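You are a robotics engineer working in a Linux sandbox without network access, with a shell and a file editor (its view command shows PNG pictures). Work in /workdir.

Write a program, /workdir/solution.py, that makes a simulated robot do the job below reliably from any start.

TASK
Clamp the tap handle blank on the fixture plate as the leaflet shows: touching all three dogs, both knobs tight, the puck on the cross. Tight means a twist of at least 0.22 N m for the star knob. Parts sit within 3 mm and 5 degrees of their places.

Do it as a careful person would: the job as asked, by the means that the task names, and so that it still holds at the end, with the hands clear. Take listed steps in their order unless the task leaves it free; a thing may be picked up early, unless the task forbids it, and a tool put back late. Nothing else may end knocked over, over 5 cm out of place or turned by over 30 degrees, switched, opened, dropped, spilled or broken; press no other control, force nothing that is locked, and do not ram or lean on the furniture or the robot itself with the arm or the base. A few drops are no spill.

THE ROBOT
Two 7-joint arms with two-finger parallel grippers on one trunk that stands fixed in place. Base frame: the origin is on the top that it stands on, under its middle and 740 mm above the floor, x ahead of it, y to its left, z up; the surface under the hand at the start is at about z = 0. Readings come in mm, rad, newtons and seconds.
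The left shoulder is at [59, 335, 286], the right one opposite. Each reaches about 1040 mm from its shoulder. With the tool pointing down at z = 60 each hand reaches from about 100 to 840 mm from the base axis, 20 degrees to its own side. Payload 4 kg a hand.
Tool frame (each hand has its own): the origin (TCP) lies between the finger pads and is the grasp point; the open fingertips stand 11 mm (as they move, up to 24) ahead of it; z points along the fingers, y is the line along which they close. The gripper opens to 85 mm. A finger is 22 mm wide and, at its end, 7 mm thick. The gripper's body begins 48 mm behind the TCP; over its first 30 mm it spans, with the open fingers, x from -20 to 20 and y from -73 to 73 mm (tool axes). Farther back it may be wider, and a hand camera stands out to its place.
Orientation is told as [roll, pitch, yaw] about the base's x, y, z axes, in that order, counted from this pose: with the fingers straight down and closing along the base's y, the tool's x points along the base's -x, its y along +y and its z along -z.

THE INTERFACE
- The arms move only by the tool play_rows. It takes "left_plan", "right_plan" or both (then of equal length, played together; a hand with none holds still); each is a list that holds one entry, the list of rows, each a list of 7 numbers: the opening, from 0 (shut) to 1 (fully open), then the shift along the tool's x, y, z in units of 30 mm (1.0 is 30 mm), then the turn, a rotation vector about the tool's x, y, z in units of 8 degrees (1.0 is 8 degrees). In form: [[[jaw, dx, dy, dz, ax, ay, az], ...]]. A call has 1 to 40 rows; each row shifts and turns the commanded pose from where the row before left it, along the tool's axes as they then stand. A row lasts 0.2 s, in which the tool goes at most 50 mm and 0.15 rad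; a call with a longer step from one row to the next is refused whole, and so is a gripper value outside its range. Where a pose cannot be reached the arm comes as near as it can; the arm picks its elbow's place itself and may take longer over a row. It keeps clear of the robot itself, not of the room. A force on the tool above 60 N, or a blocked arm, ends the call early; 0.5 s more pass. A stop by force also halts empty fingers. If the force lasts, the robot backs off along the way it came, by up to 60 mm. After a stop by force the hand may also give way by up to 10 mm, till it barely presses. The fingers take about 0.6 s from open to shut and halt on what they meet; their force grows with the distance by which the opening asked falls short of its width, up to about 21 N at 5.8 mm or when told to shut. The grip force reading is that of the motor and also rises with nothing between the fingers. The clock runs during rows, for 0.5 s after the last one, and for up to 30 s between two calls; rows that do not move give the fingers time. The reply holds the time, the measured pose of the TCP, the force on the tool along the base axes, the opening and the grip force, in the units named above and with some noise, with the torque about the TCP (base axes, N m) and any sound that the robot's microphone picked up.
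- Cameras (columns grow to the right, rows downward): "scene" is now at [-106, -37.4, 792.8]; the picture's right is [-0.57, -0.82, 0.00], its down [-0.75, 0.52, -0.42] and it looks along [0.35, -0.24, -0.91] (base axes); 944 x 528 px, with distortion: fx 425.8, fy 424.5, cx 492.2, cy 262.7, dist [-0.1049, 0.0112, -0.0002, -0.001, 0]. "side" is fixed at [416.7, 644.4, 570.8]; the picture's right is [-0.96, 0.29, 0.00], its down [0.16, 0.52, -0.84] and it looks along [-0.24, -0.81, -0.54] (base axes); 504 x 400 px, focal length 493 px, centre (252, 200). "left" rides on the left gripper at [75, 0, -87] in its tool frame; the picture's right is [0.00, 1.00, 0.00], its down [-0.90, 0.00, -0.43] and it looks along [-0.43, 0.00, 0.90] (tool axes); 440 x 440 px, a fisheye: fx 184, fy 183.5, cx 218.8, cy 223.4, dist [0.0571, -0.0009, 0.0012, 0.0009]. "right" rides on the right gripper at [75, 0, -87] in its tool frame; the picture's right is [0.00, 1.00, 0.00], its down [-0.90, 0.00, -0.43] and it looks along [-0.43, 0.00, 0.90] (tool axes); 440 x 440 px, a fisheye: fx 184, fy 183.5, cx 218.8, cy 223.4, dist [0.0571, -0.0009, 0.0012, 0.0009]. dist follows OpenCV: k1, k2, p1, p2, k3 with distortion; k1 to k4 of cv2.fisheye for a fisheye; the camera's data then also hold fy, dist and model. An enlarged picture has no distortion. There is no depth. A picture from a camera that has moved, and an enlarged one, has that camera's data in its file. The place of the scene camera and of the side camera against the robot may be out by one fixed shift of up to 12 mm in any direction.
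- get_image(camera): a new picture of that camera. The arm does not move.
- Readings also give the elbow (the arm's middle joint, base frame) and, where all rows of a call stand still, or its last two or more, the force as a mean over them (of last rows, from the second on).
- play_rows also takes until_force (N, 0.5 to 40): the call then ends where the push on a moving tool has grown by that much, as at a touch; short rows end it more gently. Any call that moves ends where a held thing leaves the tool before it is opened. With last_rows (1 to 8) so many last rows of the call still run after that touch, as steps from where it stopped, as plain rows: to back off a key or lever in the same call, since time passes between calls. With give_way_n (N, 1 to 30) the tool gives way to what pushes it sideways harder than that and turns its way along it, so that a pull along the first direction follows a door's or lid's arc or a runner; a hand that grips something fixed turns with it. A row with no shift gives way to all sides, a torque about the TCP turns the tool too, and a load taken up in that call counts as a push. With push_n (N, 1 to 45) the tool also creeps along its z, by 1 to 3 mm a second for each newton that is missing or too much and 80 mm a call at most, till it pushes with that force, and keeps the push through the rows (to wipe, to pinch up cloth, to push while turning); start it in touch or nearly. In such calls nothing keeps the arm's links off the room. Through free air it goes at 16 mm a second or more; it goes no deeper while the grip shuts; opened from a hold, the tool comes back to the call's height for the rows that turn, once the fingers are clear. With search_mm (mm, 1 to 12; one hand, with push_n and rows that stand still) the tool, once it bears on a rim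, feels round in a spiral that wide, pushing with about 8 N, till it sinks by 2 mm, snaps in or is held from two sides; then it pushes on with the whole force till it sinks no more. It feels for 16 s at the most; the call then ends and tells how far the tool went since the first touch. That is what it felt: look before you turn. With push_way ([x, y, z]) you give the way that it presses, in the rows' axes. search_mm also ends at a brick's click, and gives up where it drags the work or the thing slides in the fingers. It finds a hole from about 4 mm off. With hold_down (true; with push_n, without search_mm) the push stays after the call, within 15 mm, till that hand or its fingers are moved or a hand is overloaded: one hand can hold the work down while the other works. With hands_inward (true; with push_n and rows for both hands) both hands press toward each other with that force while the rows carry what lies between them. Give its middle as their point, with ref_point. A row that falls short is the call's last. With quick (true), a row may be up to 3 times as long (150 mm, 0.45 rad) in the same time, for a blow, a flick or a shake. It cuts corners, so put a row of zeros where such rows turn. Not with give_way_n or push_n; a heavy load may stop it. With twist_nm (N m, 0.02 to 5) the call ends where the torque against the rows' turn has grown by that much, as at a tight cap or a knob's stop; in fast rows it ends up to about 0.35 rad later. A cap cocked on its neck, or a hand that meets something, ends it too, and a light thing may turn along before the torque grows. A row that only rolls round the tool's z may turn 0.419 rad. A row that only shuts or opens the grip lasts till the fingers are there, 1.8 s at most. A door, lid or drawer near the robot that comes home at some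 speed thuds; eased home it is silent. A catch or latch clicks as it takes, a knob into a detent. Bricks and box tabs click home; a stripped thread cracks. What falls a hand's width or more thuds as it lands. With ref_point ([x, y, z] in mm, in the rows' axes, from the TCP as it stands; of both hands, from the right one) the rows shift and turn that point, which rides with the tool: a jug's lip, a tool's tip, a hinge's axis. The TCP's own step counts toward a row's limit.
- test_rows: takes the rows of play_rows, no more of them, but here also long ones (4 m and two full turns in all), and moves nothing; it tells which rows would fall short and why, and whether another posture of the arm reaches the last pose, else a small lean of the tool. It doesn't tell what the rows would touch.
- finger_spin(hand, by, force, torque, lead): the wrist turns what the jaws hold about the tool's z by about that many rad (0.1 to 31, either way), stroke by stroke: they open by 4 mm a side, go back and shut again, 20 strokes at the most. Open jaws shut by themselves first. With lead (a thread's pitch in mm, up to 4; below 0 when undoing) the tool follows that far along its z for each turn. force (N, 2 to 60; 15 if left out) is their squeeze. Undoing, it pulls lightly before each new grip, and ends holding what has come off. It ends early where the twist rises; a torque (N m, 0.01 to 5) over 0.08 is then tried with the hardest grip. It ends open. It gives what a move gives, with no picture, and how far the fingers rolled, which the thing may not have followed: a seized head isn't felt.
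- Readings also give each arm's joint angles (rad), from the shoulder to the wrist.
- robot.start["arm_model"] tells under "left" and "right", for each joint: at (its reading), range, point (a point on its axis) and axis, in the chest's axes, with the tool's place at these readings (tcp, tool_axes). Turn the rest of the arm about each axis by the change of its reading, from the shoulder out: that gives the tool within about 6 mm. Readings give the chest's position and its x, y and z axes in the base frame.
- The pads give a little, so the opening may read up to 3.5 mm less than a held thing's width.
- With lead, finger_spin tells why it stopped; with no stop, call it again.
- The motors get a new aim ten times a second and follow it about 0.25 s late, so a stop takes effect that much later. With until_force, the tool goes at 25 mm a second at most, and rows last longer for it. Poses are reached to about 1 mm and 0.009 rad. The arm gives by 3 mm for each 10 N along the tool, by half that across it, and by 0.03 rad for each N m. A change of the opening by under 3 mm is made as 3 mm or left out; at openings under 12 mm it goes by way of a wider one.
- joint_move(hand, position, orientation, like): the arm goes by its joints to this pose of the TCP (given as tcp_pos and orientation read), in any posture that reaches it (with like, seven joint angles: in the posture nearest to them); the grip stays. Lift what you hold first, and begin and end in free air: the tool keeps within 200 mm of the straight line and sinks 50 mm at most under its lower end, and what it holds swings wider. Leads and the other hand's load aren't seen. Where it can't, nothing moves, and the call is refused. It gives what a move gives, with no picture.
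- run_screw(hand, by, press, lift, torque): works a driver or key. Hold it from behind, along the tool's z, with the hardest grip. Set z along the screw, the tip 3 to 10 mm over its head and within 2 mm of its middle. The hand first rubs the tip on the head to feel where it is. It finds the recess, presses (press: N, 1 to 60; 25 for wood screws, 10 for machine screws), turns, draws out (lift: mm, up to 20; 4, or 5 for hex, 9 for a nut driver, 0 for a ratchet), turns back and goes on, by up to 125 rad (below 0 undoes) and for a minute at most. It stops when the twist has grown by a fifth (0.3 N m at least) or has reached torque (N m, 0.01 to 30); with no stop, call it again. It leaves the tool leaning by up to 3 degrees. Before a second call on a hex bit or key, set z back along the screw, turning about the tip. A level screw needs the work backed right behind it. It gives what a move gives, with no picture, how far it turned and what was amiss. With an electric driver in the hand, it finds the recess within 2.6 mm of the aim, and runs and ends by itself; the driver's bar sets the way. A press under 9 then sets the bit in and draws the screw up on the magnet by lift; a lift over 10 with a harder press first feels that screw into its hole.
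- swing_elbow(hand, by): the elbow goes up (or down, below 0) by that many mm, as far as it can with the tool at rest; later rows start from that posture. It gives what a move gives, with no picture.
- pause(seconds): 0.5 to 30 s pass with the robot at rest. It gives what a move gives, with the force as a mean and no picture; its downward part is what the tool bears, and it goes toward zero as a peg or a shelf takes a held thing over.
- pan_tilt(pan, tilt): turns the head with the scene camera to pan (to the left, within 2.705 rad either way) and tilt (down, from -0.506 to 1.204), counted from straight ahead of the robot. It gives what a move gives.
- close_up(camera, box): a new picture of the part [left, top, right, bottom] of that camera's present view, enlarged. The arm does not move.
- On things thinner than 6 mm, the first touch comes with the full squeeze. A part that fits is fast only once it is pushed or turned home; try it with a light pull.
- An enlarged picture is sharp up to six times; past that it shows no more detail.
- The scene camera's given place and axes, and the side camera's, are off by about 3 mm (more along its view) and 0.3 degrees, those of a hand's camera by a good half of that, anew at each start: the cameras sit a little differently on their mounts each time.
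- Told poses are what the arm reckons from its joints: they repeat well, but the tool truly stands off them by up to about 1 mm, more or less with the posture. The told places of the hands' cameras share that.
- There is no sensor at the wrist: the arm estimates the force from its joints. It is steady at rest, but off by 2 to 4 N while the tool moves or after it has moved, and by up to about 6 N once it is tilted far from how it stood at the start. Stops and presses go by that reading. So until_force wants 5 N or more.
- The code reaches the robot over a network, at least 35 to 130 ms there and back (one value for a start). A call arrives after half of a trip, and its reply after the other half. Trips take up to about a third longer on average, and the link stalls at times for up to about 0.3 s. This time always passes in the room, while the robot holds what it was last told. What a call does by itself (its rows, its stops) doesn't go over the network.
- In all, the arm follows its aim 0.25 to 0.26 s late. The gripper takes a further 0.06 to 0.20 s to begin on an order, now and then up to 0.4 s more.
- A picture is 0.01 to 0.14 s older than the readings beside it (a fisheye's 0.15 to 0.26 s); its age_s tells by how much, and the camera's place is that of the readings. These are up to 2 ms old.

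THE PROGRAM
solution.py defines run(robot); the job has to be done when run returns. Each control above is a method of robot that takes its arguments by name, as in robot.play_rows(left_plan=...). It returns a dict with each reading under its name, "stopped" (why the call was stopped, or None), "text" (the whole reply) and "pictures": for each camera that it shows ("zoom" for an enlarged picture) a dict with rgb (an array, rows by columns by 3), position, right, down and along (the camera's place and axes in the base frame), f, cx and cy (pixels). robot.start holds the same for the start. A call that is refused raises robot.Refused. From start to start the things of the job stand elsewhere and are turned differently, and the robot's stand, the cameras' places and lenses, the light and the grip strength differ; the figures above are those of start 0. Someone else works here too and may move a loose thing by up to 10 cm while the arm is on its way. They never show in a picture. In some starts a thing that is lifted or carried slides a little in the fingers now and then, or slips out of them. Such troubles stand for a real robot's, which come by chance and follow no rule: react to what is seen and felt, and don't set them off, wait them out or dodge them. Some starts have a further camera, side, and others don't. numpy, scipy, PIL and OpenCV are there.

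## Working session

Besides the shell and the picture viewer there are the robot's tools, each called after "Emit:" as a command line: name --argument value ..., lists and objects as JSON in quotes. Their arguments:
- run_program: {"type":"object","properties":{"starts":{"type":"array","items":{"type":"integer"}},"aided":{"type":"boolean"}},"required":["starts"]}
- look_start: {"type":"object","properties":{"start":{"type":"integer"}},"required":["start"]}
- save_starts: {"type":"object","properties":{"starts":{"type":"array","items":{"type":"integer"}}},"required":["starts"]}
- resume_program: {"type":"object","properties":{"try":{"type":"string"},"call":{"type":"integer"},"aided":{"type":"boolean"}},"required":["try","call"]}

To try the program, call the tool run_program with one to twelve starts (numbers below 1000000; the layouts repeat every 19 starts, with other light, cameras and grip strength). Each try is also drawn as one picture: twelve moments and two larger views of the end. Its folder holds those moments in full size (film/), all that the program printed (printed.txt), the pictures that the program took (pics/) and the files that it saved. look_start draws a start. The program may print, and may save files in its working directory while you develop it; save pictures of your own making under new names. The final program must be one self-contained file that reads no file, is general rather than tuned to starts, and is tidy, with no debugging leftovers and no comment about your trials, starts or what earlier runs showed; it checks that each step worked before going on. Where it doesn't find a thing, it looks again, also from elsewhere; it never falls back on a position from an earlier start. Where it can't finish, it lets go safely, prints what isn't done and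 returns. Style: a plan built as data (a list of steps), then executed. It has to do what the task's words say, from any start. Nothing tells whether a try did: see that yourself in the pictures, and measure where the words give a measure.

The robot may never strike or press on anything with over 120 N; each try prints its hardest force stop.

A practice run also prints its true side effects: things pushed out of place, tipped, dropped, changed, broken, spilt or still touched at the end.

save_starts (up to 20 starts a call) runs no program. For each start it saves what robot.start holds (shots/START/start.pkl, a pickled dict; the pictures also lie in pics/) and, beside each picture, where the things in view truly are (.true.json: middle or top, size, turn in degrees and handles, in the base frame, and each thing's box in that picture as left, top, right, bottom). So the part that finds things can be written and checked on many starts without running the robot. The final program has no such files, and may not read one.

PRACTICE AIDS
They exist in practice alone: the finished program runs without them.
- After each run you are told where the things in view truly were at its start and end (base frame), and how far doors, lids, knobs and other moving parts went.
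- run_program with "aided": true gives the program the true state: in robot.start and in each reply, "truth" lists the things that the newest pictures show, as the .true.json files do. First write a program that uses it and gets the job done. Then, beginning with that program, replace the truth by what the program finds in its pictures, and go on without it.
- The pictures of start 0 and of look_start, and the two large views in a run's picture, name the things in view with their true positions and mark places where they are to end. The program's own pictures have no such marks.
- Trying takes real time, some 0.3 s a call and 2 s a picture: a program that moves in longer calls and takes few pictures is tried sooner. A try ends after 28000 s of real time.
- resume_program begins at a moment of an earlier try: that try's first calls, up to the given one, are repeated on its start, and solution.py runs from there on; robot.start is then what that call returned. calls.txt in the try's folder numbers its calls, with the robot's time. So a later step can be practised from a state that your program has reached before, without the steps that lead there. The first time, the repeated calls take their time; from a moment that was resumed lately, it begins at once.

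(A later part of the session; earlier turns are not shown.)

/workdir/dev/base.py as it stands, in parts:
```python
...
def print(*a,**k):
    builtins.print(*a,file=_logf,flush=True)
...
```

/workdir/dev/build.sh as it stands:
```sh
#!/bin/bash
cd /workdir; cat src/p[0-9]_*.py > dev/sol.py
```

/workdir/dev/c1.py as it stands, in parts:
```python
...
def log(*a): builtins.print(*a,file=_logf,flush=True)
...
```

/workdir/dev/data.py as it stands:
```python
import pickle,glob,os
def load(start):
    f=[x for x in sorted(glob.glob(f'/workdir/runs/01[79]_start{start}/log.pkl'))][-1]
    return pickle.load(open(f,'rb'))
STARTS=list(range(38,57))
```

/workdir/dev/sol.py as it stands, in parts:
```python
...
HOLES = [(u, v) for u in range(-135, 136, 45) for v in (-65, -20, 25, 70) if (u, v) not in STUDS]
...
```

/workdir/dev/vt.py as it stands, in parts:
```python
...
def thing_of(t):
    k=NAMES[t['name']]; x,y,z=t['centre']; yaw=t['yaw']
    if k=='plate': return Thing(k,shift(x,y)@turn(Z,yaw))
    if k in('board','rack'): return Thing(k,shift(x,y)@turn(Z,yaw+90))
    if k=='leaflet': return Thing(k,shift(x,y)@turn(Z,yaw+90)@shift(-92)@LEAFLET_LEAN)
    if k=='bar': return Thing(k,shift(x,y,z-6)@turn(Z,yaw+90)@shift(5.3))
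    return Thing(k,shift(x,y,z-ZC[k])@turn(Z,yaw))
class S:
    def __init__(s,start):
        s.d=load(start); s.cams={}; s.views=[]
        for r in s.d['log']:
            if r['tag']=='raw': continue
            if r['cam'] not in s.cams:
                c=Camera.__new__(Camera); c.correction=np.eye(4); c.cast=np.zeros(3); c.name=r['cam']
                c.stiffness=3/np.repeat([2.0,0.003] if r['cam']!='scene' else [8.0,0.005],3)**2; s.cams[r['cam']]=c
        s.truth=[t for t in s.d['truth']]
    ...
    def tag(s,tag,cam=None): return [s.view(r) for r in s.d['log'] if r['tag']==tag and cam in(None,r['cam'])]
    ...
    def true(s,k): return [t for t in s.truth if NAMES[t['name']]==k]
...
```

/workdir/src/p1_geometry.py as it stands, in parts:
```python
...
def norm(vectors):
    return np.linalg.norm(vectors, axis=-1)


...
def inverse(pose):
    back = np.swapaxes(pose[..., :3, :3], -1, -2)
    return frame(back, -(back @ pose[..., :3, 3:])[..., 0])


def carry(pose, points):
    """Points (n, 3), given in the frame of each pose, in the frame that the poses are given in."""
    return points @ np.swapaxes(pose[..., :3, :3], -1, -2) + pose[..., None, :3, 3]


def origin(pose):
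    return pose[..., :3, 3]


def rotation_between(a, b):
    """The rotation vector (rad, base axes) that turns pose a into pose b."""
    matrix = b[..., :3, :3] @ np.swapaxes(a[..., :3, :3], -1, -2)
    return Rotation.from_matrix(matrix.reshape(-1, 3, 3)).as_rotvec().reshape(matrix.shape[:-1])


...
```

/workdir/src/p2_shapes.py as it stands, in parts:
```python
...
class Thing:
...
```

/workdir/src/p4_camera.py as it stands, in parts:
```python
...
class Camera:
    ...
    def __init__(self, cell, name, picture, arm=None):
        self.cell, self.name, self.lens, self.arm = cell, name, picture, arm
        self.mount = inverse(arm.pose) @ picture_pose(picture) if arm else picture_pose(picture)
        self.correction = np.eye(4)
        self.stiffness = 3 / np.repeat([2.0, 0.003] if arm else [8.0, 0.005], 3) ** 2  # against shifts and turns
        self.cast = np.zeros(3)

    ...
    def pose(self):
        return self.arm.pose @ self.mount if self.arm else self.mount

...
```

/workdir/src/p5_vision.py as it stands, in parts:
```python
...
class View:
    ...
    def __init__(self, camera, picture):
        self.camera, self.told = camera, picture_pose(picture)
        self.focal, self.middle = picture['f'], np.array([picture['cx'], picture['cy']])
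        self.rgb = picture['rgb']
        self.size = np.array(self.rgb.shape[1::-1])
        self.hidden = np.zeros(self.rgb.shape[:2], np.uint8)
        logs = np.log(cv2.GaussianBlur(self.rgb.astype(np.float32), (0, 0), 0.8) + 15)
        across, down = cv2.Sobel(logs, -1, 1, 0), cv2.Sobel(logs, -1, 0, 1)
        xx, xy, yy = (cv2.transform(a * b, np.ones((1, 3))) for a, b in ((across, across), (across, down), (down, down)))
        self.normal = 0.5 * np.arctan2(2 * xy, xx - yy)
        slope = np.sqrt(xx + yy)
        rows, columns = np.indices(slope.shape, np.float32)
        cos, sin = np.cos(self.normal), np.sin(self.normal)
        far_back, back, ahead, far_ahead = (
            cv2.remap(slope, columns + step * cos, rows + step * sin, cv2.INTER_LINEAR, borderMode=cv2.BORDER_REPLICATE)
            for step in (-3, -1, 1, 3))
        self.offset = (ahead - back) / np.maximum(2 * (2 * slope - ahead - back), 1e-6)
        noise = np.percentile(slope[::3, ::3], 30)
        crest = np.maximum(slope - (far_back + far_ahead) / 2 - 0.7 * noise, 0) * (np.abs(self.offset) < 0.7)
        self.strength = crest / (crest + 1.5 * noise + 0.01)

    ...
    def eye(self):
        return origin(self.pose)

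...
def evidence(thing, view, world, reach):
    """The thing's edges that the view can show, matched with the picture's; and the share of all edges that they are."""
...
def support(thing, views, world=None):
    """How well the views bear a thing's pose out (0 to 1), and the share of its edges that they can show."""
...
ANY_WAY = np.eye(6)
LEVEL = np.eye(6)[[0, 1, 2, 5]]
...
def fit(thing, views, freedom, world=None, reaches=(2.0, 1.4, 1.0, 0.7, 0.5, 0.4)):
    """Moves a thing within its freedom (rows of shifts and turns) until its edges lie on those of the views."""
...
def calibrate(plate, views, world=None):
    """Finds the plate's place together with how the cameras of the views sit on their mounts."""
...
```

View /tmp/a.png

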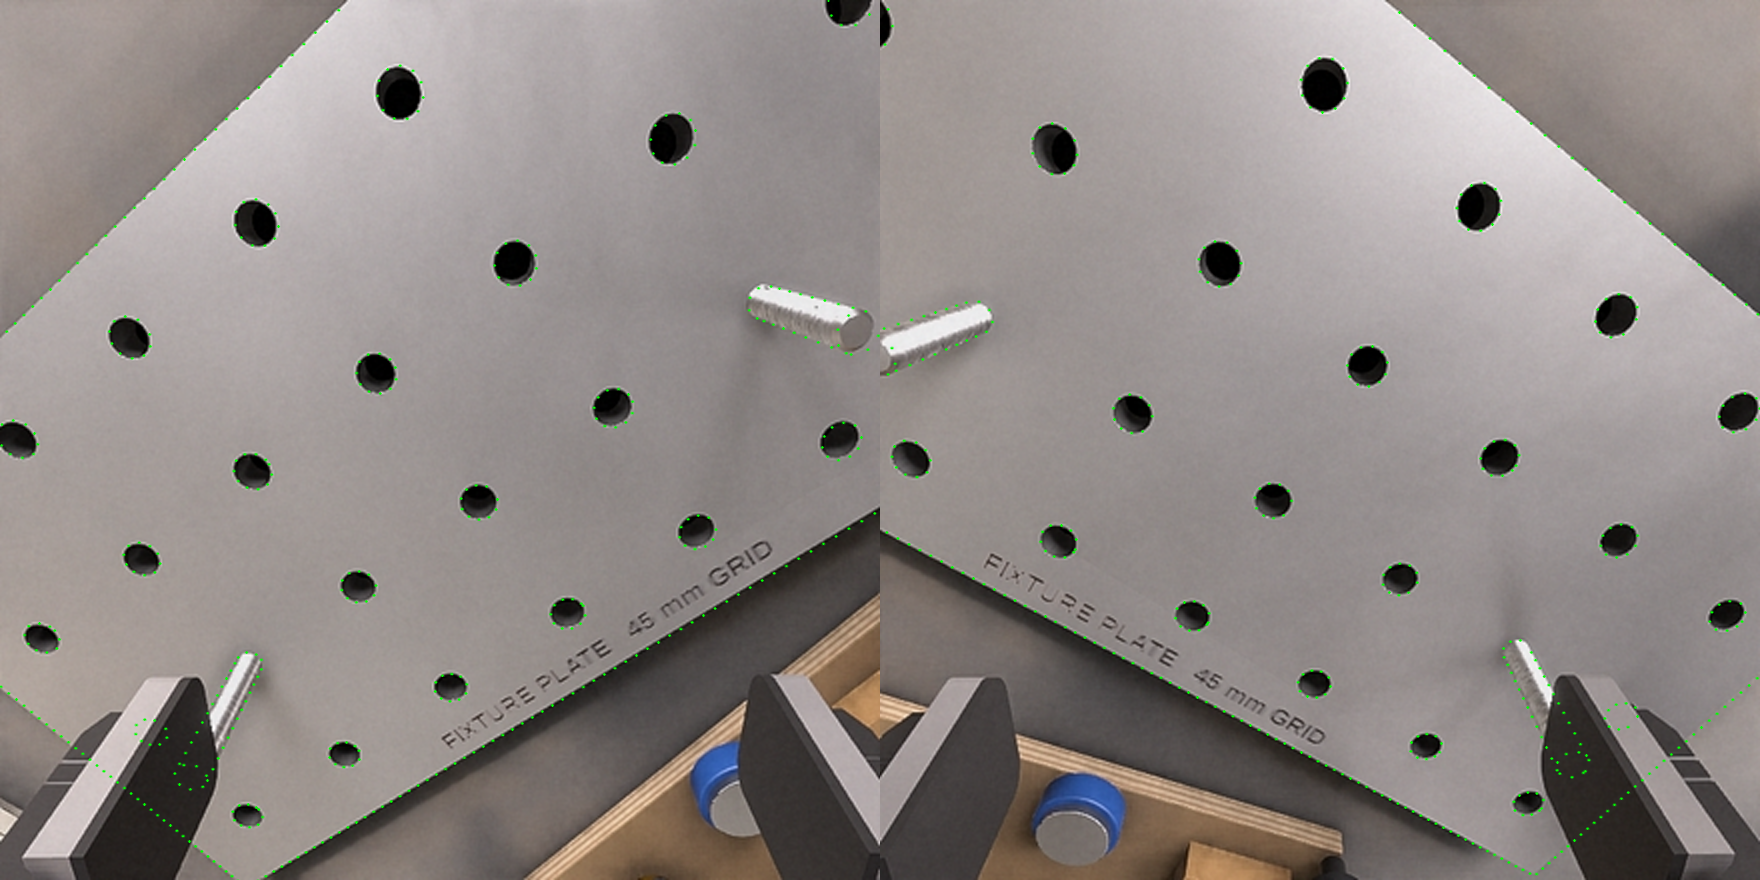

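```bash
cd /workdir/src && python3 - <<'E'
s=open('p5_vision.py').read()
s=s.replace("""        logs = np.log(cv2.GaussianBlur(self.rgb.astype(np.float32), (0, 0), 0.8) + 15)
        across, down = cv2.Sobel(logs, -1, 1, 0), cv2.Sobel(logs, -1, 0, 1)
""","""        smooth = cv2.GaussianBlur(self.rgb.astype(np.float32), (0, 0), 0.8)
        light = cv2.GaussianBlur(smooth, (0, 0), 3) + 15
        across, down = cv2.Sobel(smooth, -1, 1, 0) / light, cv2.Sobel(smooth, -1, 0, 1) / light
""")
open('p5_vision.py','w').write(s)
s=open('p4_camera.py').read()
s=s.replace("self.stiffness = 3 /","self.stiffness = 0.3 /")
open('p4_camera.py','w').write(s)
E
cd ../dev; ./build.sh; sed -i 's/c.stiffness=3/c.stiffness=0.3/' vt.py; cat > t3.py <<'E'
from vt import *
R=[]
for st in STARTS[:10]:
    s=S(st); T=thing_of(s.true('plate')[0]); o=[]
    for cam in('left','right'):
        vs=s.tag('calib',cam); th=Thing('plate',T.pose.copy())
        fit(th,vs[:1],LEVEL,None,(4,3,2,1)); th.pose[2,3]=0
        for _ in range(2): calibrate(th,vs)
        c=s.cams[cam].correction
        g=np.concatenate([evidence(th,v,None,0.5)[2] for v in vs])
        txt=f"{st} {cam} {(origin(th.pose)-origin(T.pose))[:2]} c {origin(c)} {np.degrees(rotation_between(np.eye(4),c))} s {support(th,vs)[0]:.2f} {np.median(np.abs(g)):.2f} |"
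        for v in vs:
            t2=fit(Thing('plate',th.pose.copy()),[v],ANY_WAY,None,(1,1,.7,.5,.4,.4))
            p,n,gap,q,_=evidence(t2,v,None,0.5)
            txt+=f" {origin(t2.pose)-origin(th.pose)} {np.median(np.abs(gap)):.2f}"
            l=carry(inverse(t2.pose),p); nl=n@t2.pose[:3,:3]; H=np.array(HOLES); d=l[:,None,:2]-H; k=norm(d).argmin(1); d=d[np.arange(len(l)),k]
            hole=(norm(d)<6)&(q>.3); edge=(q>.3)&(l[:,2]>17.9)&((np.abs(l[:,0])>159.9)|(np.abs(l[:,1])>89.9))
            R.append((np.median((gap*np.sign((nl[:,:2]*d).sum(1)))[hole]),np.median((gap*np.sign((nl[:,:2]*l[:,:2]).sum(1)))[edge])))
        print(txt)
print(np.nanmean(R,0),np.nanstd(R,0))
E
python3 t3.py
```

```text
38 left [0.66 0.28] c [ 0.86 -0.76  2.39] [0.01 0.16 0.05] s 0.76 0.22 | [ 0.04 -0.   -0.16] 0.16 [-0.05 -0.    0.39] 0.22 [ 0.4  -0.21  0.02] 0.21
38 right [0.31 0.86] c [-0.03 -1.62 -1.24] [ 0.02 -0.02 -0.04] s 0.76 0.26 | [ 0.7  -0.15 -0.02] 0.15 [-0.11 -0.56 -0.99] 0.23 [-0.21  0.02 -0.34] 0.32
39 left [-0.47  1.14] c [-0.07 -0.79 -1.84] [ 0.07 -0.02  0.01] s 0.74 0.25 | [0.07 0.31 0.11] 0.14 [ 0.02 -0.   -0.13] 0.16 [-0.02  0.26  0.  ] 0.21
39 right [ 0.26 -0.1 ] c [0.26 1.59 0.79] [-0.21  0.01  0.01] s 0.67 0.30 | [-0.08  0.4  -1.49] 0.27 [-0.   -0.21 -0.12] 0.19 [-0.03 -0.01  0.  ] 0.17
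40 left [-0.35 -0.84] c [ 0.78  0.58 -3.08] [-0.05 -0.17 -0.06] s 0.80 0.22 | [-0.01  0.51 -0.  ] 0.14 [ 0.1   0.1  -0.28] 0.12 [-0.01  0.09 -0.02] 0.15
40 right [-0.88 -1.6 ] c [ 0.09  1.78 -4.69] [ 0.03 -0.   -0.04] s 0.75 0.27 | [-0.9   0.31 -1.93] 0.26 [ 0.18 -0.07  0.06] 0.16 [-0.02 -0.2  -0.14] 0.22
41 left [ 0.43 -0.73] c [ 0.39 -1.68  2.51] [-0.07  0.06 -0.01] s 0.78 0.18 | [ 0.04 -0.14  0.09] 0.16 [ 0.    0.19 -0.27] 0.11 [0.1  0.4  0.01] 0.15
41 right [-0.27 -0.93] c [-1.51  0.14 -0.44] [-0.1  -0.02 -0.01] s 0.63 0.37 | [-0.15  0.9  -0.65] 0.38 [ 0.12 -0.48 -0.01] 0.21 [ 0.09 -0.16 -0.16] 0.18
42 left [-1.97 -2.98] c [-0.51  0.95  1.49] [ 0.04 -0.   -0.  ] s 0.22 0.82 | [-0.1   0.69  0.08] 0.75 [ 0.39 -0.53  0.84] 0.76 [-0.04 -0.22 -0.04] 0.76
42 right [-0.04 -0.56] c [-0.09 -0.09 -2.  ] [0.06 0.14 0.1 ] s 0.72 0.24 | [ 0.01  0.96 -0.12] 0.18 [-0.01 -0.12 -0.08] 0.17 [-0.21 -0.47 -0.11] 0.14
43 left [ 0.4  -0.54] c [ 0.67 -0.71  3.03] [-0.16  0.03  0.03] s 0.66 0.26 | [-0.07  0.06 -0.09] 0.20 [ 0.05  0.02 -0.17] 0.18 [0.1  0.09 0.14] 0.25
43 right [ 0.4  -0.48] c [-0.65  0.49  2.28] [-0.18 -0.01  0.  ] s 0.73 0.26 | [-0.17  0.7  -0.45] 0.24 [ 0.05 -0.45 -0.13] 0.15 [-0.02  0.17  0.09] 0.18
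44 left [0.03 0.93] c [-0.81 -0.8   2.01] [-0.18 -0.09  0.  ] s 0.58 0.32 | [-0.15  0.12  0.07] 0.30 [ 0.1  -0.06 -0.02] 0.21 [-0.02  0.02 -0.16] 0.28
44 right [-0.45  0.47] c [ 0.64  2.59 -0.2 ] [ 0.06  0.13 -0.11] s 0.76 0.25 | [-0.11  0.1  -1.12] 0.23 [0.01 0.12 0.24] 0.28 [ 0.15 -0.22  0.11] 0.16
45 left [-0.13  1.53] c [-0.86  0.27  0.71] [-0.01 -0.07 -0.08] s 0.64 0.29 | [ 0.26 -0.   -0.41] 0.24 [ 0.02  0.34 -0.23] 0.22 [ 0.11 -0.08  0.51] 0.24
45 right [0.42 0.18] c [-0.18 -0.06 -1.62] [0.04 0.02 0.07] s 0.74 0.25 | [-0.35 -0.26 -1.16] 0.29 [ 0.02  0.18 -0.42] 0.24 [-0.05 -0.04 -0.25] 0.25
46 left [-0.23  1.23] c [-1.43 -0.93 -3.06] [ 0.05  0.01 -0.04] s 0.72 0.23 | [0.42 0.01 0.29] 0.15 [-1.01 -0.03 -0.07] 0.16 [-0.12  0.02 -0.06] 0.18
46 right [-0.63  0.48] c [ 0.27 -0.42  2.41] [0.03 0.06 0.06] s 0.74 0.26 | [ 0.17 -0.11  0.1 ] 0.18 [-0.61 -0.14 -0.81] 0.20 [0.11 0.   0.13] 0.25
47 left [ 0.81 -0.5 ] c [-0.58 -2.53 -0.25] [0.02 0.12 0.07] s 0.74 0.27 | [ 0.06 -0.21  0.63] 0.20 [-0.23  0.17 -0.09] 0.18 [-0.06  0.01  0.15] 0.27
47 right [-0.9  -0.71] c [-1.73  0.45  2.34] [ 0.16 -0.   -0.02] s 0.61 0.38 | [ 0.36 -0.24 -0.03] 0.26 [-0.19  0.05 -0.39] 0.33 [-0.18 -0.02  0.17] 0.40
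[-0.28  0.  ] [0.11 0.02]
```

```bash
cd /workdir && ls && ls src dev runs | head -100 && wc -l src/* dev/*.py
```

```text
dev
pics
runs
shots
solution.py
src
start0
dev:
__pycache__
base.py
build.sh
c1.py
calib.pkl
data.py
e1.py
e2.py
e3.py
e4.py
e5.py
e6.py
e7.py
e8.py
kin0.py
mont.py
ov.py
sol.py
t1.py
t2.py
t3.py
truth.py
vt.py

runs:
002_start0
003_start7
004_start0
005_start2
006_start16
007_start16
008_start16
009_start16
010_start16
011_start16
012_start16
013_start16
014_start19
015_start19
015_start21
016_start21
017_start38
017_start39
017_start40
017_start41
017_start42
017_start43
017_start44
017_start45
017_start46
017_start47
019_start40
019_start48
019_start49
019_start50
019_start51
019_start52
019_start53
019_start54
019_start55
019_start56

src:
p1_geometry.py
p2_shapes.py
p3_arm.py
p4_camera.py
p5_vision.py
p7_cell.py
    92 src/p1_geometry.py
   168 src/p2_shapes.py
   185 src/p3_arm.py
    42 src/p4_camera.py
   280 src/p5_vision.py
    50 src/p7_cell.py
    93 dev/base.py
    65 dev/c1.py
     5 dev/data.py
    26 dev/e1.py
    18 dev/e2.py
    37 dev/e3.py
    31 dev/e4.py
    38 dev/e5.py
    34 dev/e6.py
    21 dev/e7.py
    29 dev/e8.py
    54 dev/kin0.py
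    15 dev/mont.py
    17 dev/ov.py
   817 dev/sol.py
    13 dev/t1.py
    19 dev/t2.py
    20 dev/t3.py
    19 dev/truth.py
    43 dev/vt.py
  2231 total
```

```bash
cd /workdir && cat src/p1_geometry.py src/p2_shapes.py
```

```text
"""Clamp the tap handle blank on the fixture plate, in the order that the leaflet gives.

Poses are 4x4 matrices in the base frame. Lengths are in mm; angles are in degrees, joint angles in rad.
"""
import functools
from dataclasses import dataclass

import cv2
import numpy as np
from scipy.spatial.transform import Rotation


class Trouble(Exception):
    """A move or a step did not turn out as meant."""


# ---------------------------------------------------------------- geometry

X, Y, Z = np.eye(3)
DOWN = np.diag([-1.0, 1.0, -1.0, 1.0])  # a tool with its fingers straight down


def norm(vectors):
    return np.linalg.norm(vectors, axis=-1)


def unit(vectors):
    return vectors / np.maximum(norm(vectors), 1e-9)[..., None]


def frame(axes, origin):
    pose = np.zeros(np.broadcast_shapes(np.shape(axes)[:-2], np.shape(origin)[:-1]) + (4, 4))
    pose[..., :3, :3], pose[..., :3, 3], pose[..., 3, 3] = axes, origin, 1
    return pose


def shift(x=0.0, y=0.0, z=0.0):
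    return frame(np.eye(3), np.stack(np.broadcast_arrays(x, y, z), -1))


def spin(vectors):
    """The rotation matrices of rotation vectors (rad)."""
    vectors = np.asarray(vectors, float)
    return Rotation.from_rotvec(vectors.reshape(-1, 3)).as_matrix().reshape(vectors.shape + (3,))


def turn(axis, degrees):
    return frame(spin(np.radians(degrees)[..., None] * axis), np.zeros(3))


def inverse(pose):
    back = np.swapaxes(pose[..., :3, :3], -1, -2)
    return frame(back, -(back @ pose[..., :3, 3:])[..., 0])


def carry(pose, points):
    """Points (n, 3), given in the frame of each pose, in the frame that the poses are given in."""
    return points @ np.swapaxes(pose[..., :3, :3], -1, -2) + pose[..., None, :3, 3]


def origin(pose):
    return pose[..., :3, 3]


def rotation_between(a, b):
    """The rotation vector (rad, base axes) that turns pose a into pose b."""
    matrix = b[..., :3, :3] @ np.swapaxes(a[..., :3, :3], -1, -2)
    return Rotation.from_matrix(matrix.reshape(-1, 3, 3)).as_rotvec().reshape(matrix.shape[:-1])


def apart(a, b):
    """How far two poses are apart, in mm and in degrees."""
    return norm(origin(a) - origin(b)), np.degrees(norm(rotation_between(a, b)))


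def angle(a, b):
    return np.degrees(np.arccos(np.clip((unit(a) * unit(b)).sum(-1), -1, 1)))


def tilt(pose):
    return angle(pose[..., :3, 2], Z)


def heading(pose):
    return np.degrees(np.arctan2(pose[..., 1, 0], pose[..., 0, 0]))


def grid(*values):
    """All combinations of the values, as one flat array for each."""
    return [axis.ravel() for axis in np.meshgrid(*values, indexing='ij')]


# ---------------------------------------------------------------- the things of the job

@dataclass(frozen=True)
class Solid:
    """An upright prism: a box or, if round, a cylinder, which may have lobes. A box may slope down to its nose."""
    x: float
    y: float
    half_x: float
    half_y: float
    low: float
    high: float
    round: bool = False
    colour: str = ''
    lobe_depth: float = 0.0
    nose: tuple = (0.0, 0.0)  # length and drop of the slope


def box(length, width, low, high, x=0.0, y=0.0, **looks):
    return Solid(x, y, length / 2, width / 2, low, high, **looks)


def rod(diameter, low, high, x=0.0, y=0.0, **looks):
    return Solid(x, y, diameter / 2, diameter / 2, low, high, True, **looks)


def circle(diameter, x, y, z, lobe_depth=0.0):
    around = np.linspace(0, 2 * np.pi, 49)
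    radius = diameter / 2 - lobe_depth * np.sin(3 * around) ** 2
    return np.c_[x + radius * np.cos(around), y + radius * np.sin(around), np.full(49, z)]


PLATE_TOP = 18.0
STUDS = [(-90, -20), (90, -20)]
HOLES = [(u, v) for u in range(-135, 136, 45) for v in (-65, -20, 25, 70) if (u, v) not in STUDS]
LEAFLET_LEAN = turn(Y, -59.0)

SOLIDS = {
    'plate': [box(320, 180, 0, PLATE_TOP)] + [rod(8, PLATE_TOP, 70, *stud) for stud in STUDS],
    'board': [box(230, 200, 0, 12, colour='wood'), box(40, 172, 12, 28, -83, 0), box(40, 110, 12, 28, -12, 30),
              rod(6, 12, 21, 67, -26), rod(6, 12, 21, 67, 50)],
    'leaflet': [box(308, 420, -2, 0, 154)],
    'dog': [rod(16, 0, 22, colour='brass'), rod(10, -14, 0, colour='brass')],
    'post': [rod(22, 0, 32, colour='grey'), rod(10, -14, 0, colour='grey')],
    'knob': [rod(42, 11, 23, colour='grey', lobe_depth=4.8), rod(16, 0, 11)],
    'puck': [rod(30, 0, 12, colour='blue'), rod(25, 12, 16)],
    'strip': [box(250, 55, 0, 8, colour='wood')],
    'blank': [box(250, 55, 0, 24, colour='wood')],
    'bar': [box(103, 24, 0, 12, -5.3, colour='red', nose=(17, 7))],
    'column': [rod(112, 0, 345)],
    'mast': [rod(110, 0, 55), box(170, 76, 50, 120, -15), rod(130, 110, 900, -55)],
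    'link': [rod(112, -56, 56)],
}
MARKS = {  # lines that show on a thing's upper side
    'plate': [circle(10.5, *hole, PLATE_TOP) for hole in HOLES],
    'blank': [circle(diameter, 0, 0, 24) for diameter in (40, 44)],
    'bar': [circle(9.5, 0, 0, 12), np.array([[29.2, -12, 12], [29.2, 12, 12]])],
}
EXTENT = {kind: max(np.hypot(abs(s.x) + s.half_x, abs(s.y) + s.half_y) for s in solids) + 20
          for kind, solids in SOLIDS.items()}


@dataclass(eq=False)
class Thing:
    kind: str
    pose: np.ndarray

    @property
    def centre(self):
        solid = SOLIDS[self.kind][0]
        return (self.pose @ [solid.x, solid.y, (solid.low + solid.high) / 2, 1])[:3]


def solid_distance(solid, points):
    """The signed distance from a solid of points given in its thing's frame."""
    def outside(a, b):
        return np.sqrt(np.maximum(a, 0) ** 2 + np.maximum(b, 0) ** 2) + np.minimum(np.maximum(a, b), 0)

    x, y, z = points[..., 0] - solid.x, points[..., 1] - solid.y, points[..., 2]
    if solid.round:
        side = np.sqrt(x * x + y * y) - solid.half_x
    else:
        side = outside(np.abs(x) - solid.half_x, np.abs(y) - solid.half_y)
    return outside(side, np.maximum(solid.low - z, z - solid.high))


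@functools.cache
def balls_of(kind):
    """Balls (x, y, z, radius) that fill a thing."""
    balls = []
    for solid in SOLIDS[kind]:
        half = np.array([solid.half_x, solid.half_y, (solid.high - solid.low) / 2])
        radius = min(half.min(), 8)
        spans = [np.linspace(radius - h, h - radius, int(np.ceil((h - radius) / 7)) + 1) for h in half]
        points = np.stack(grid(*spans), -1)
        if solid.round:
            points[:, :2] = unit(points[:, :2]) * np.abs(points[:, :2]).max(1, keepdims=True)
        balls += [[*point, radius] for point in points + [solid.x, solid.y, (solid.high + solid.low) / 2]]
    return np.array(balls)


def fingertip(opening):
    """How far the fingertips stand ahead of the TCP."""
    return np.sqrt(57.1 ** 2 - (opening / 2 - 5) ** 2) - 32.9


def gripper_balls(opening):
    """Balls (x, y, z, radius) that fill the gripper, in the tool frame; the first eight are the fingertips' corners."""
    tip, half = fingertip(opening), opening / 2
    knuckle, link = np.array([half + 14, tip - 53]), np.array([30 + opening / 4.2, -88])
    finger = [(x, half + y, tip, 0) for x in (-11, 11) for y in (0, 7)]
    finger += [(x, half + 3.5, tip - z, 3.5) for x in (-7.5, 0, 7.5) for z in (3.5, 9, 15, 22, 29, 36)]
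    finger += [(x, half + 7, tip - z, 6.5) for x in (-4.5, 4.5) for z in (13, 22, 31)]
    finger += [(0, half + 10, tip - 41, 11)]
    finger += [(0, *(knuckle + share * (link - knuckle)), 14 + 4 * share) for share in (0, 0.33, 0.67, 1)]
    balls = [(x, side * y, z, radius) for x, y, z, radius in finger for side in (1, -1)]
    balls += [(0, y, z, 21) for y in (-20, 0, 20) for z in (-68, -88)]
    balls += [(0, 0, -118, 40), (0, 0, -145, 40), (-38, 0, -98, 20), (-38, 0, -114, 20), (52, 0, -105, 18),
              (83, 0, -100, 24)]
    balls += [(57, y, -155, 27) for y in (-28, 0, 28)] + [(0, 0, z, 46) for z in (-185, -225, -265, -310)]
    return np.array(balls, float)


class World:
    """What is known to stand on the table. Beyond the area of the job the hands keep high."""

    def __init__(self):
        self.things = []
        self.area = None

    def all(self, kind):
        return [thing for thing in self.things if thing.kind == kind]

    def mark_area(self):
        corners = np.vstack([carry(thing.pose, balls_of(thing.kind)[:, :3])
                             for thing in self.things if thing.kind != 'leaflet'])[:, :2]
        self.area = corners.min(0) - 100, corners.max(0) + 100

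    def distance_to_limits(self, points):
        """The distance of points from the table and from the limits that the hands keep within."""
        x, y, z = np.moveaxis(points, -1, 0)
        if self.area is None:
            above = z - 270
        else:
            inside = np.minimum(points[..., :2] - self.area[0], self.area[1] - points[..., :2]).min(-1)
            above = np.minimum(z, np.maximum(inside, z - 170))
        return np.minimum(above, np.minimum(640 - x, 830 - np.abs(y)))

    def distance_to_things(self, points, others=(), ignore=()):
        """The distance of points from the nearest thing, up to 70 mm."""
        flat = points.reshape(-1, 3)
        nearest = np.full(len(flat), 70.0)
        bounds = flat[:, :2].min(0), flat[:, :2].max(0)
        for thing in [*self.things, *others]:
            place = origin(thing.pose)[:2]
            if thing in ignore or norm(place - np.clip(place, *bounds)) > EXTENT[thing.kind] + 70:
                continue
            local = carry(inverse(thing.pose), flat)
            for solid in SOLIDS[thing.kind]:
                near = np.flatnonzero((np.abs(local[:, 0] - solid.x) < solid.half_x + 70)
                                      & (np.abs(local[:, 1] - solid.y) < solid.half_y + 70)
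                                      & (local[:, 2] < solid.high + 70))
                nearest[near] = np.minimum(nearest[near], solid_distance(solid, local[near]))
        return nearest.reshape(points.shape[:-1])

    def distance(self, points, others=(), ignore=()):
        return np.minimum(self.distance_to_limits(points), self.distance_to_things(points, others, ignore))
```

```bash
cd /workdir && cat src/p3_arm.py src/p4_camera.py
```

```text
# ---------------------------------------------------------------- the arms

FULL_OPENING = 85.0


class Arm:
    """One arm: its kinematics, its free paths and its moves."""

    def __init__(self, cell, side, start):
        self.cell, self.side = cell, side
        self.opening = min(FULL_OPENING, start[side + '_width'])
        self.held, self.hold = None, None  # the thing in the fingers and its pose in the tool frame
        model = start['arm_model'][side]
        chest = frame(np.transpose(start['chest axes']), start['chest position'])
        self.at, self.limits = np.array(model['at']), np.array(model['range'])
        self.points = carry(chest, np.array(model['point']))
        self.axes = unit(np.array(model['axis']) @ chest[:3, :3].T)
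        self.model_tool = chest @ frame(np.transpose(model['tool_axes']), model['tcp'])
        self.twists = np.zeros((7, 4, 4))
        self.twists[:, :3, :3] = np.cross(np.eye(3), self.axes[:, None])
        self.twists[:, :3, 3] = np.cross(self.points, self.axes)
        self.upright, points, axes = self.forward(np.zeros(7))
        self.signs = np.sign([axis[1 if joint % 2 else 2] for joint, axis in enumerate(axes)])
        self.shoulder = np.array([*points[0, :2], points[1, 2]])
        self.lengths = np.diff([*points[1::2, 2], self.upright[2, 3]])
        outward = np.sign(self.shoulder[1])
        self.rest = shift(*(self.shoulder + [170, 295 * outward, 50])) @ turn(Z, 180 + 60 * outward) @ DOWN

    # readings

    def reading(self, name):
        return np.array(self.cell.reply[f'{self.side}_{name}'], float)

    @property
    def pose(self):
        axes = Rotation.from_euler('xyz', self.reading('orientation')).as_matrix()
        return frame(axes, self.reading('tcp_pos')) @ DOWN

    @property
    def joints(self):
        return self.reading('joint angles')

    @property
    def width(self):
        return float(self.reading('width'))

    # kinematics

    def forward(self, joints):
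        """The tool's pose and a point and the axis of each joint."""
        change = (joints - self.at)[..., None, None]
        links = np.eye(4) + np.sin(change) * self.twists + (1 - np.cos(change)) * (self.twists @ self.twists)
        for joint in range(1, 7):
            links[..., joint, :, :] = links[..., joint - 1, :, :] @ links[..., joint, :, :]
        points = carry(links, self.points[:, None])[..., 0, :]
        return links[..., 6, :, :] @ self.model_tool, points, (links[..., :3, :3] @ self.axes[..., None])[..., 0]

    def posture(self, poses):
        """Rough joint angles for tool poses with the elbow up, and how far (rad) they keep from all limits."""
        upper, fore, hand = self.lengths
        x, y, z = np.moveaxis(origin(poses) - hand * poses[..., :3, 2] - self.shoulder, -1, 0)
        span = np.sqrt(x * x + y * y + z * z)
        bend = np.arccos(np.clip((span ** 2 - upper ** 2 - fore ** 2) / (2 * upper * fore), -1, 1))
        swing = np.arctan2(y, x)
        lift = np.arctan2(np.hypot(x, y), z) - np.arctan2(fore * np.sin(bend), upper + fore * np.cos(bend))
        forearm = spin(swing[..., None] * Z) @ spin((lift + bend)[..., None] * Y)
        wrist = np.swapaxes(forearm, -1, -2) @ poses[..., :3, :3] @ self.upright[:3, :3].T
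        joints = self.signs * np.stack([swing, lift, 0 * swing, bend, np.arctan2(wrist[..., 1, 2], wrist[..., 0, 2]),
                                        np.arccos(np.clip(wrist[..., 2, 2], -1, 1)),
                                        np.arctan2(wrist[..., 2, 1], -wrist[..., 2, 0])], -1)
        room = np.minimum(joints - self.limits[:, 0], self.limits[:, 1] - joints)
        room -= [0.9, 0, 0, 0, 1.3, 0, 0.25]
        return joints, np.minimum(room.min(-1), np.minimum(bend - 0.35, np.abs(joints[..., 5]) - 0.25))

    def solve(self, pose, joints):
        """The joint angles for a tool pose, near the given ones."""
        for _ in range(6):
            tool, points, axes = self.forward(joints)
            miss = np.r_[(origin(pose) - origin(tool)) / 300, rotation_between(tool, pose)]
            jacobian = np.hstack([np.cross(axes, origin(tool) - points) / 300, axes])
            joints = joints + jacobian @ np.linalg.solve(jacobian.T @ jacobian + 1e-3 * np.eye(6), miss)
        return joints

    def effort(self, poses, since=None):
        """A cost of going to tool poses: about the seconds it takes, more near joint limits, infinite beyond."""
        joints, room = self.posture(poses)
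        seconds = np.abs(joints - (self.joints if since is None else since)).max(-1) / 0.6
        return np.where(room > 0.04, seconds + 25 * np.maximum(0, 0.3 - room), np.inf)

    # free paths

    def link_points(self, joints):
        shoulder, elbow, wrist = np.moveaxis(self.forward(joints)[1][..., 1::2, None, :], -3, 0)
        share = np.linspace(0.2, 1, 5)[:, None]
        return np.concatenate([shoulder + share * (elbow - shoulder), elbow + share * (wrist - elbow)], -2)

    def as_obstacles(self):
        points = [*self.link_points(self.joints), *carry(self.pose, np.outer([-30, -110, -200], Z))]
        return [Thing('link', shift(*point)) for point in points]

    def balls(self, opening=None):
        """The balls of the gripper and of what it holds."""
        if self.held is None:
            return gripper_balls(self.opening if opening is None else opening)
        load = balls_of(self.held.kind)
        return np.vstack([gripper_balls(self.width), np.c_[carry(self.hold, load[:, :3]), load[:, 3]]])

    def clearance(self, poses, balls, ignore=()):
        distance = self.cell.world.distance(carry(poses, balls[:, :3]), self.cell.body(self), [self.held, *ignore])
        return (distance - balls[:, 3]).min(-1)

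    def route(self, goal):
        """Tool poses along a free way to the goal, or None."""
        start, balls = self.pose, self.balls()
        ends = self.clearance(np.array([start, goal]), balls)
        first, last = self.joints, self.solve(goal, self.posture(goal)[0])
        middle = self.posture(shift(*(self.shoulder + [300, -0.45 * self.shoulder[1], 20])) @ turn(Z, 180) @ DOWN)[0]
        raised = [[self.solve(shift(z=rise) @ start, first), self.solve(shift(z=rise) @ goal, last)]
                  for rise in (40, 90, 160)]
        for vias in [[], raised[0][:1], raised[0][1:], *raised, [middle], [raised[1][0], middle, raised[1][1]]]:
            stops = [first, *vias, last]
            joints = np.vstack([np.linspace(a, b, int(np.abs(a - b).max() / 0.04) + 2)
                                for a, b in zip(stops, stops[1:])])
            if np.abs(np.clip(joints, *self.limits.T) - joints).max() > 0.02:
                continue
            poses = self.forward(joints)[0]
            share = np.linspace(0, 1, len(poses))[:, None]
            poses[:, :3, 3] += (1 - share) * origin(start - poses[0]) + share * origin(goal - poses[-1])
            wanted = np.minimum(15, np.minimum(ends[0] - 1.5 + 0.1 * apart(poses, start)[0],
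                                               ends[1] - 1.5 + 0.1 * apart(poses, goal)[0]))
            links = self.cell.world.distance(self.link_points(joints), self.cell.body(self, own=False), [self.held])
            if (self.clearance(poses, balls) >= wanted).all() and links.min() > 50:
                return [*poses[1:-1], goal]
        return None

    # moves

    def rows(self, poses, step=40.0, twist=7.5):
        """Rows that lead from the present pose along the poses, each of at most `step` mm and `twist` degrees."""
        path = np.array([self.pose, *poses])
        length, swing = apart(path[:-1], path[1:])
        marks = np.r_[0, np.cumsum(np.maximum(np.maximum(length / step, swing / twist), 1e-6))]
        rows, last = [], path[0]
        for mark in np.linspace(0, marks[-1], int(np.ceil(marks[-1])) + 1)[1:]:
            leg = min(np.searchsorted(marks, mark), len(poses))
            a, b, share = path[leg - 1], path[leg], (mark - marks[leg - 1]) / (marks[leg] - marks[leg - 1])
            pose = frame(spin(share * rotation_between(a, b)) @ a[:3, :3], origin(a + share * (b - a)))
            change = inverse(last) @ pose
            rows.append(self.row(origin(change), np.degrees(rotation_between(np.eye(4), change))))
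            last = pose
        return rows

    def row(self, move=(0, 0, 0), degrees=(0, 0, 0)):
        return [self.opening / FULL_OPENING, *(float(mm) / 30 for mm in move), *(float(d) / 8 for d in degrees)]

    def play(self, rows, **options):
        """Plays rows; tells why they were stopped, or None."""
        for first in range(0, len(rows), 40):
            self.cell.call('play_rows', **{self.side + '_plan': [rows[first:first + 40]]}, **options)
            if self.cell.reply['stopped']:
                break
        return self.cell.reply['stopped']

    def go(self, *poses, step=40.0):
        """Moves through free air and checks that the hand has arrived."""
        stopped = self.play(self.rows(poses, step) + [self.row()])
        distance, degrees = apart(self.pose, poses[-1])
        if stopped or distance > 5 or degrees > 2:
            raise Trouble(f'the {self.side} hand did not arrive ({stopped or "it fell short"})')

    def can_reach(self, poses):
        reply = self.cell.robot.test_rows(**{self.side + '_plan': [self.rows(poses, 120, 25)[:40]]})
        return 'would fall short' not in reply['text']

    def travel(self, goal):
        path = self.route(goal)
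        if path is None:
            raise Trouble(f'no free way for the {self.side} hand')
        self.go(*path)

    def set_opening(self, opening):
        self.opening = float(np.clip(opening, 0, FULL_OPENING))
        self.play([self.row()])


# ---------------------------------------------------------------- cameras

def picture_pose(picture):
    return frame(np.column_stack([picture['right'], picture['down'], picture['along']]), picture['position'])


class Camera:
    """The scene camera or a hand's camera, with the correction found for its mount."""

    def __init__(self, cell, name, picture, arm=None):
        self.cell, self.name, self.lens, self.arm = cell, name, picture, arm
        self.mount = inverse(arm.pose) @ picture_pose(picture) if arm else picture_pose(picture)
        self.correction = np.eye(4)
        self.stiffness = 0.3 / np.repeat([2.0, 0.003] if arm else [8.0, 0.005], 3) ** 2  # against shifts and turns
        self.cast = np.zeros(3)

    @property
    def pose(self):
        return self.arm.pose @ self.mount if self.arm else self.mount

    def pixels(self, points):
        """Where points, given in the camera's frame, lie in its plain picture."""
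        sideways = np.maximum(norm(points[:, :2]), 1e-9)
        off_axis = np.arctan2(sideways, points[:, 2])
        if self.lens.get('model') != 'fisheye':
            off_axis = np.tan(np.minimum(off_axis, 1.0))
        k1, k2 = self.lens.get('dist', (0, 0))[:2]
        radius = self.lens['f'] * off_axis * (1 + k1 * off_axis ** 2 + k2 * off_axis ** 4)
        return [self.lens['cx'], self.lens['cy']] + points[:, :2] * (radius / sideways)[:, None]

    def look(self, point, half_width):
        """An enlarged picture of what lies within half_width (mm) to either side of the point."""
        size = np.array(self.lens['rgb'].shape[1::-1])
        local = carry(inverse(self.pose), np.array([point], float))[0]
        half = half_width * norm(local) / local[2] * np.array([1, size[1] / size[0], 0])
        corners = self.pixels(local + half * [[-1, -1, 0], [1, -1, 0], [-1, 1, 0], [1, 1, 0]])
        low = np.clip([corners[::2, 0].max(), corners[:2, 1].max()], 0, size - 20)
        high = np.clip([corners[1::2, 0].min(), corners[2:, 1].min()], low + 20, size)
        reply = self.cell.robot.close_up(camera=self.name, box=[int(round(edge)) for edge in (*low, *high)])
        return View(self, reply['pictures']['zoom'])
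```

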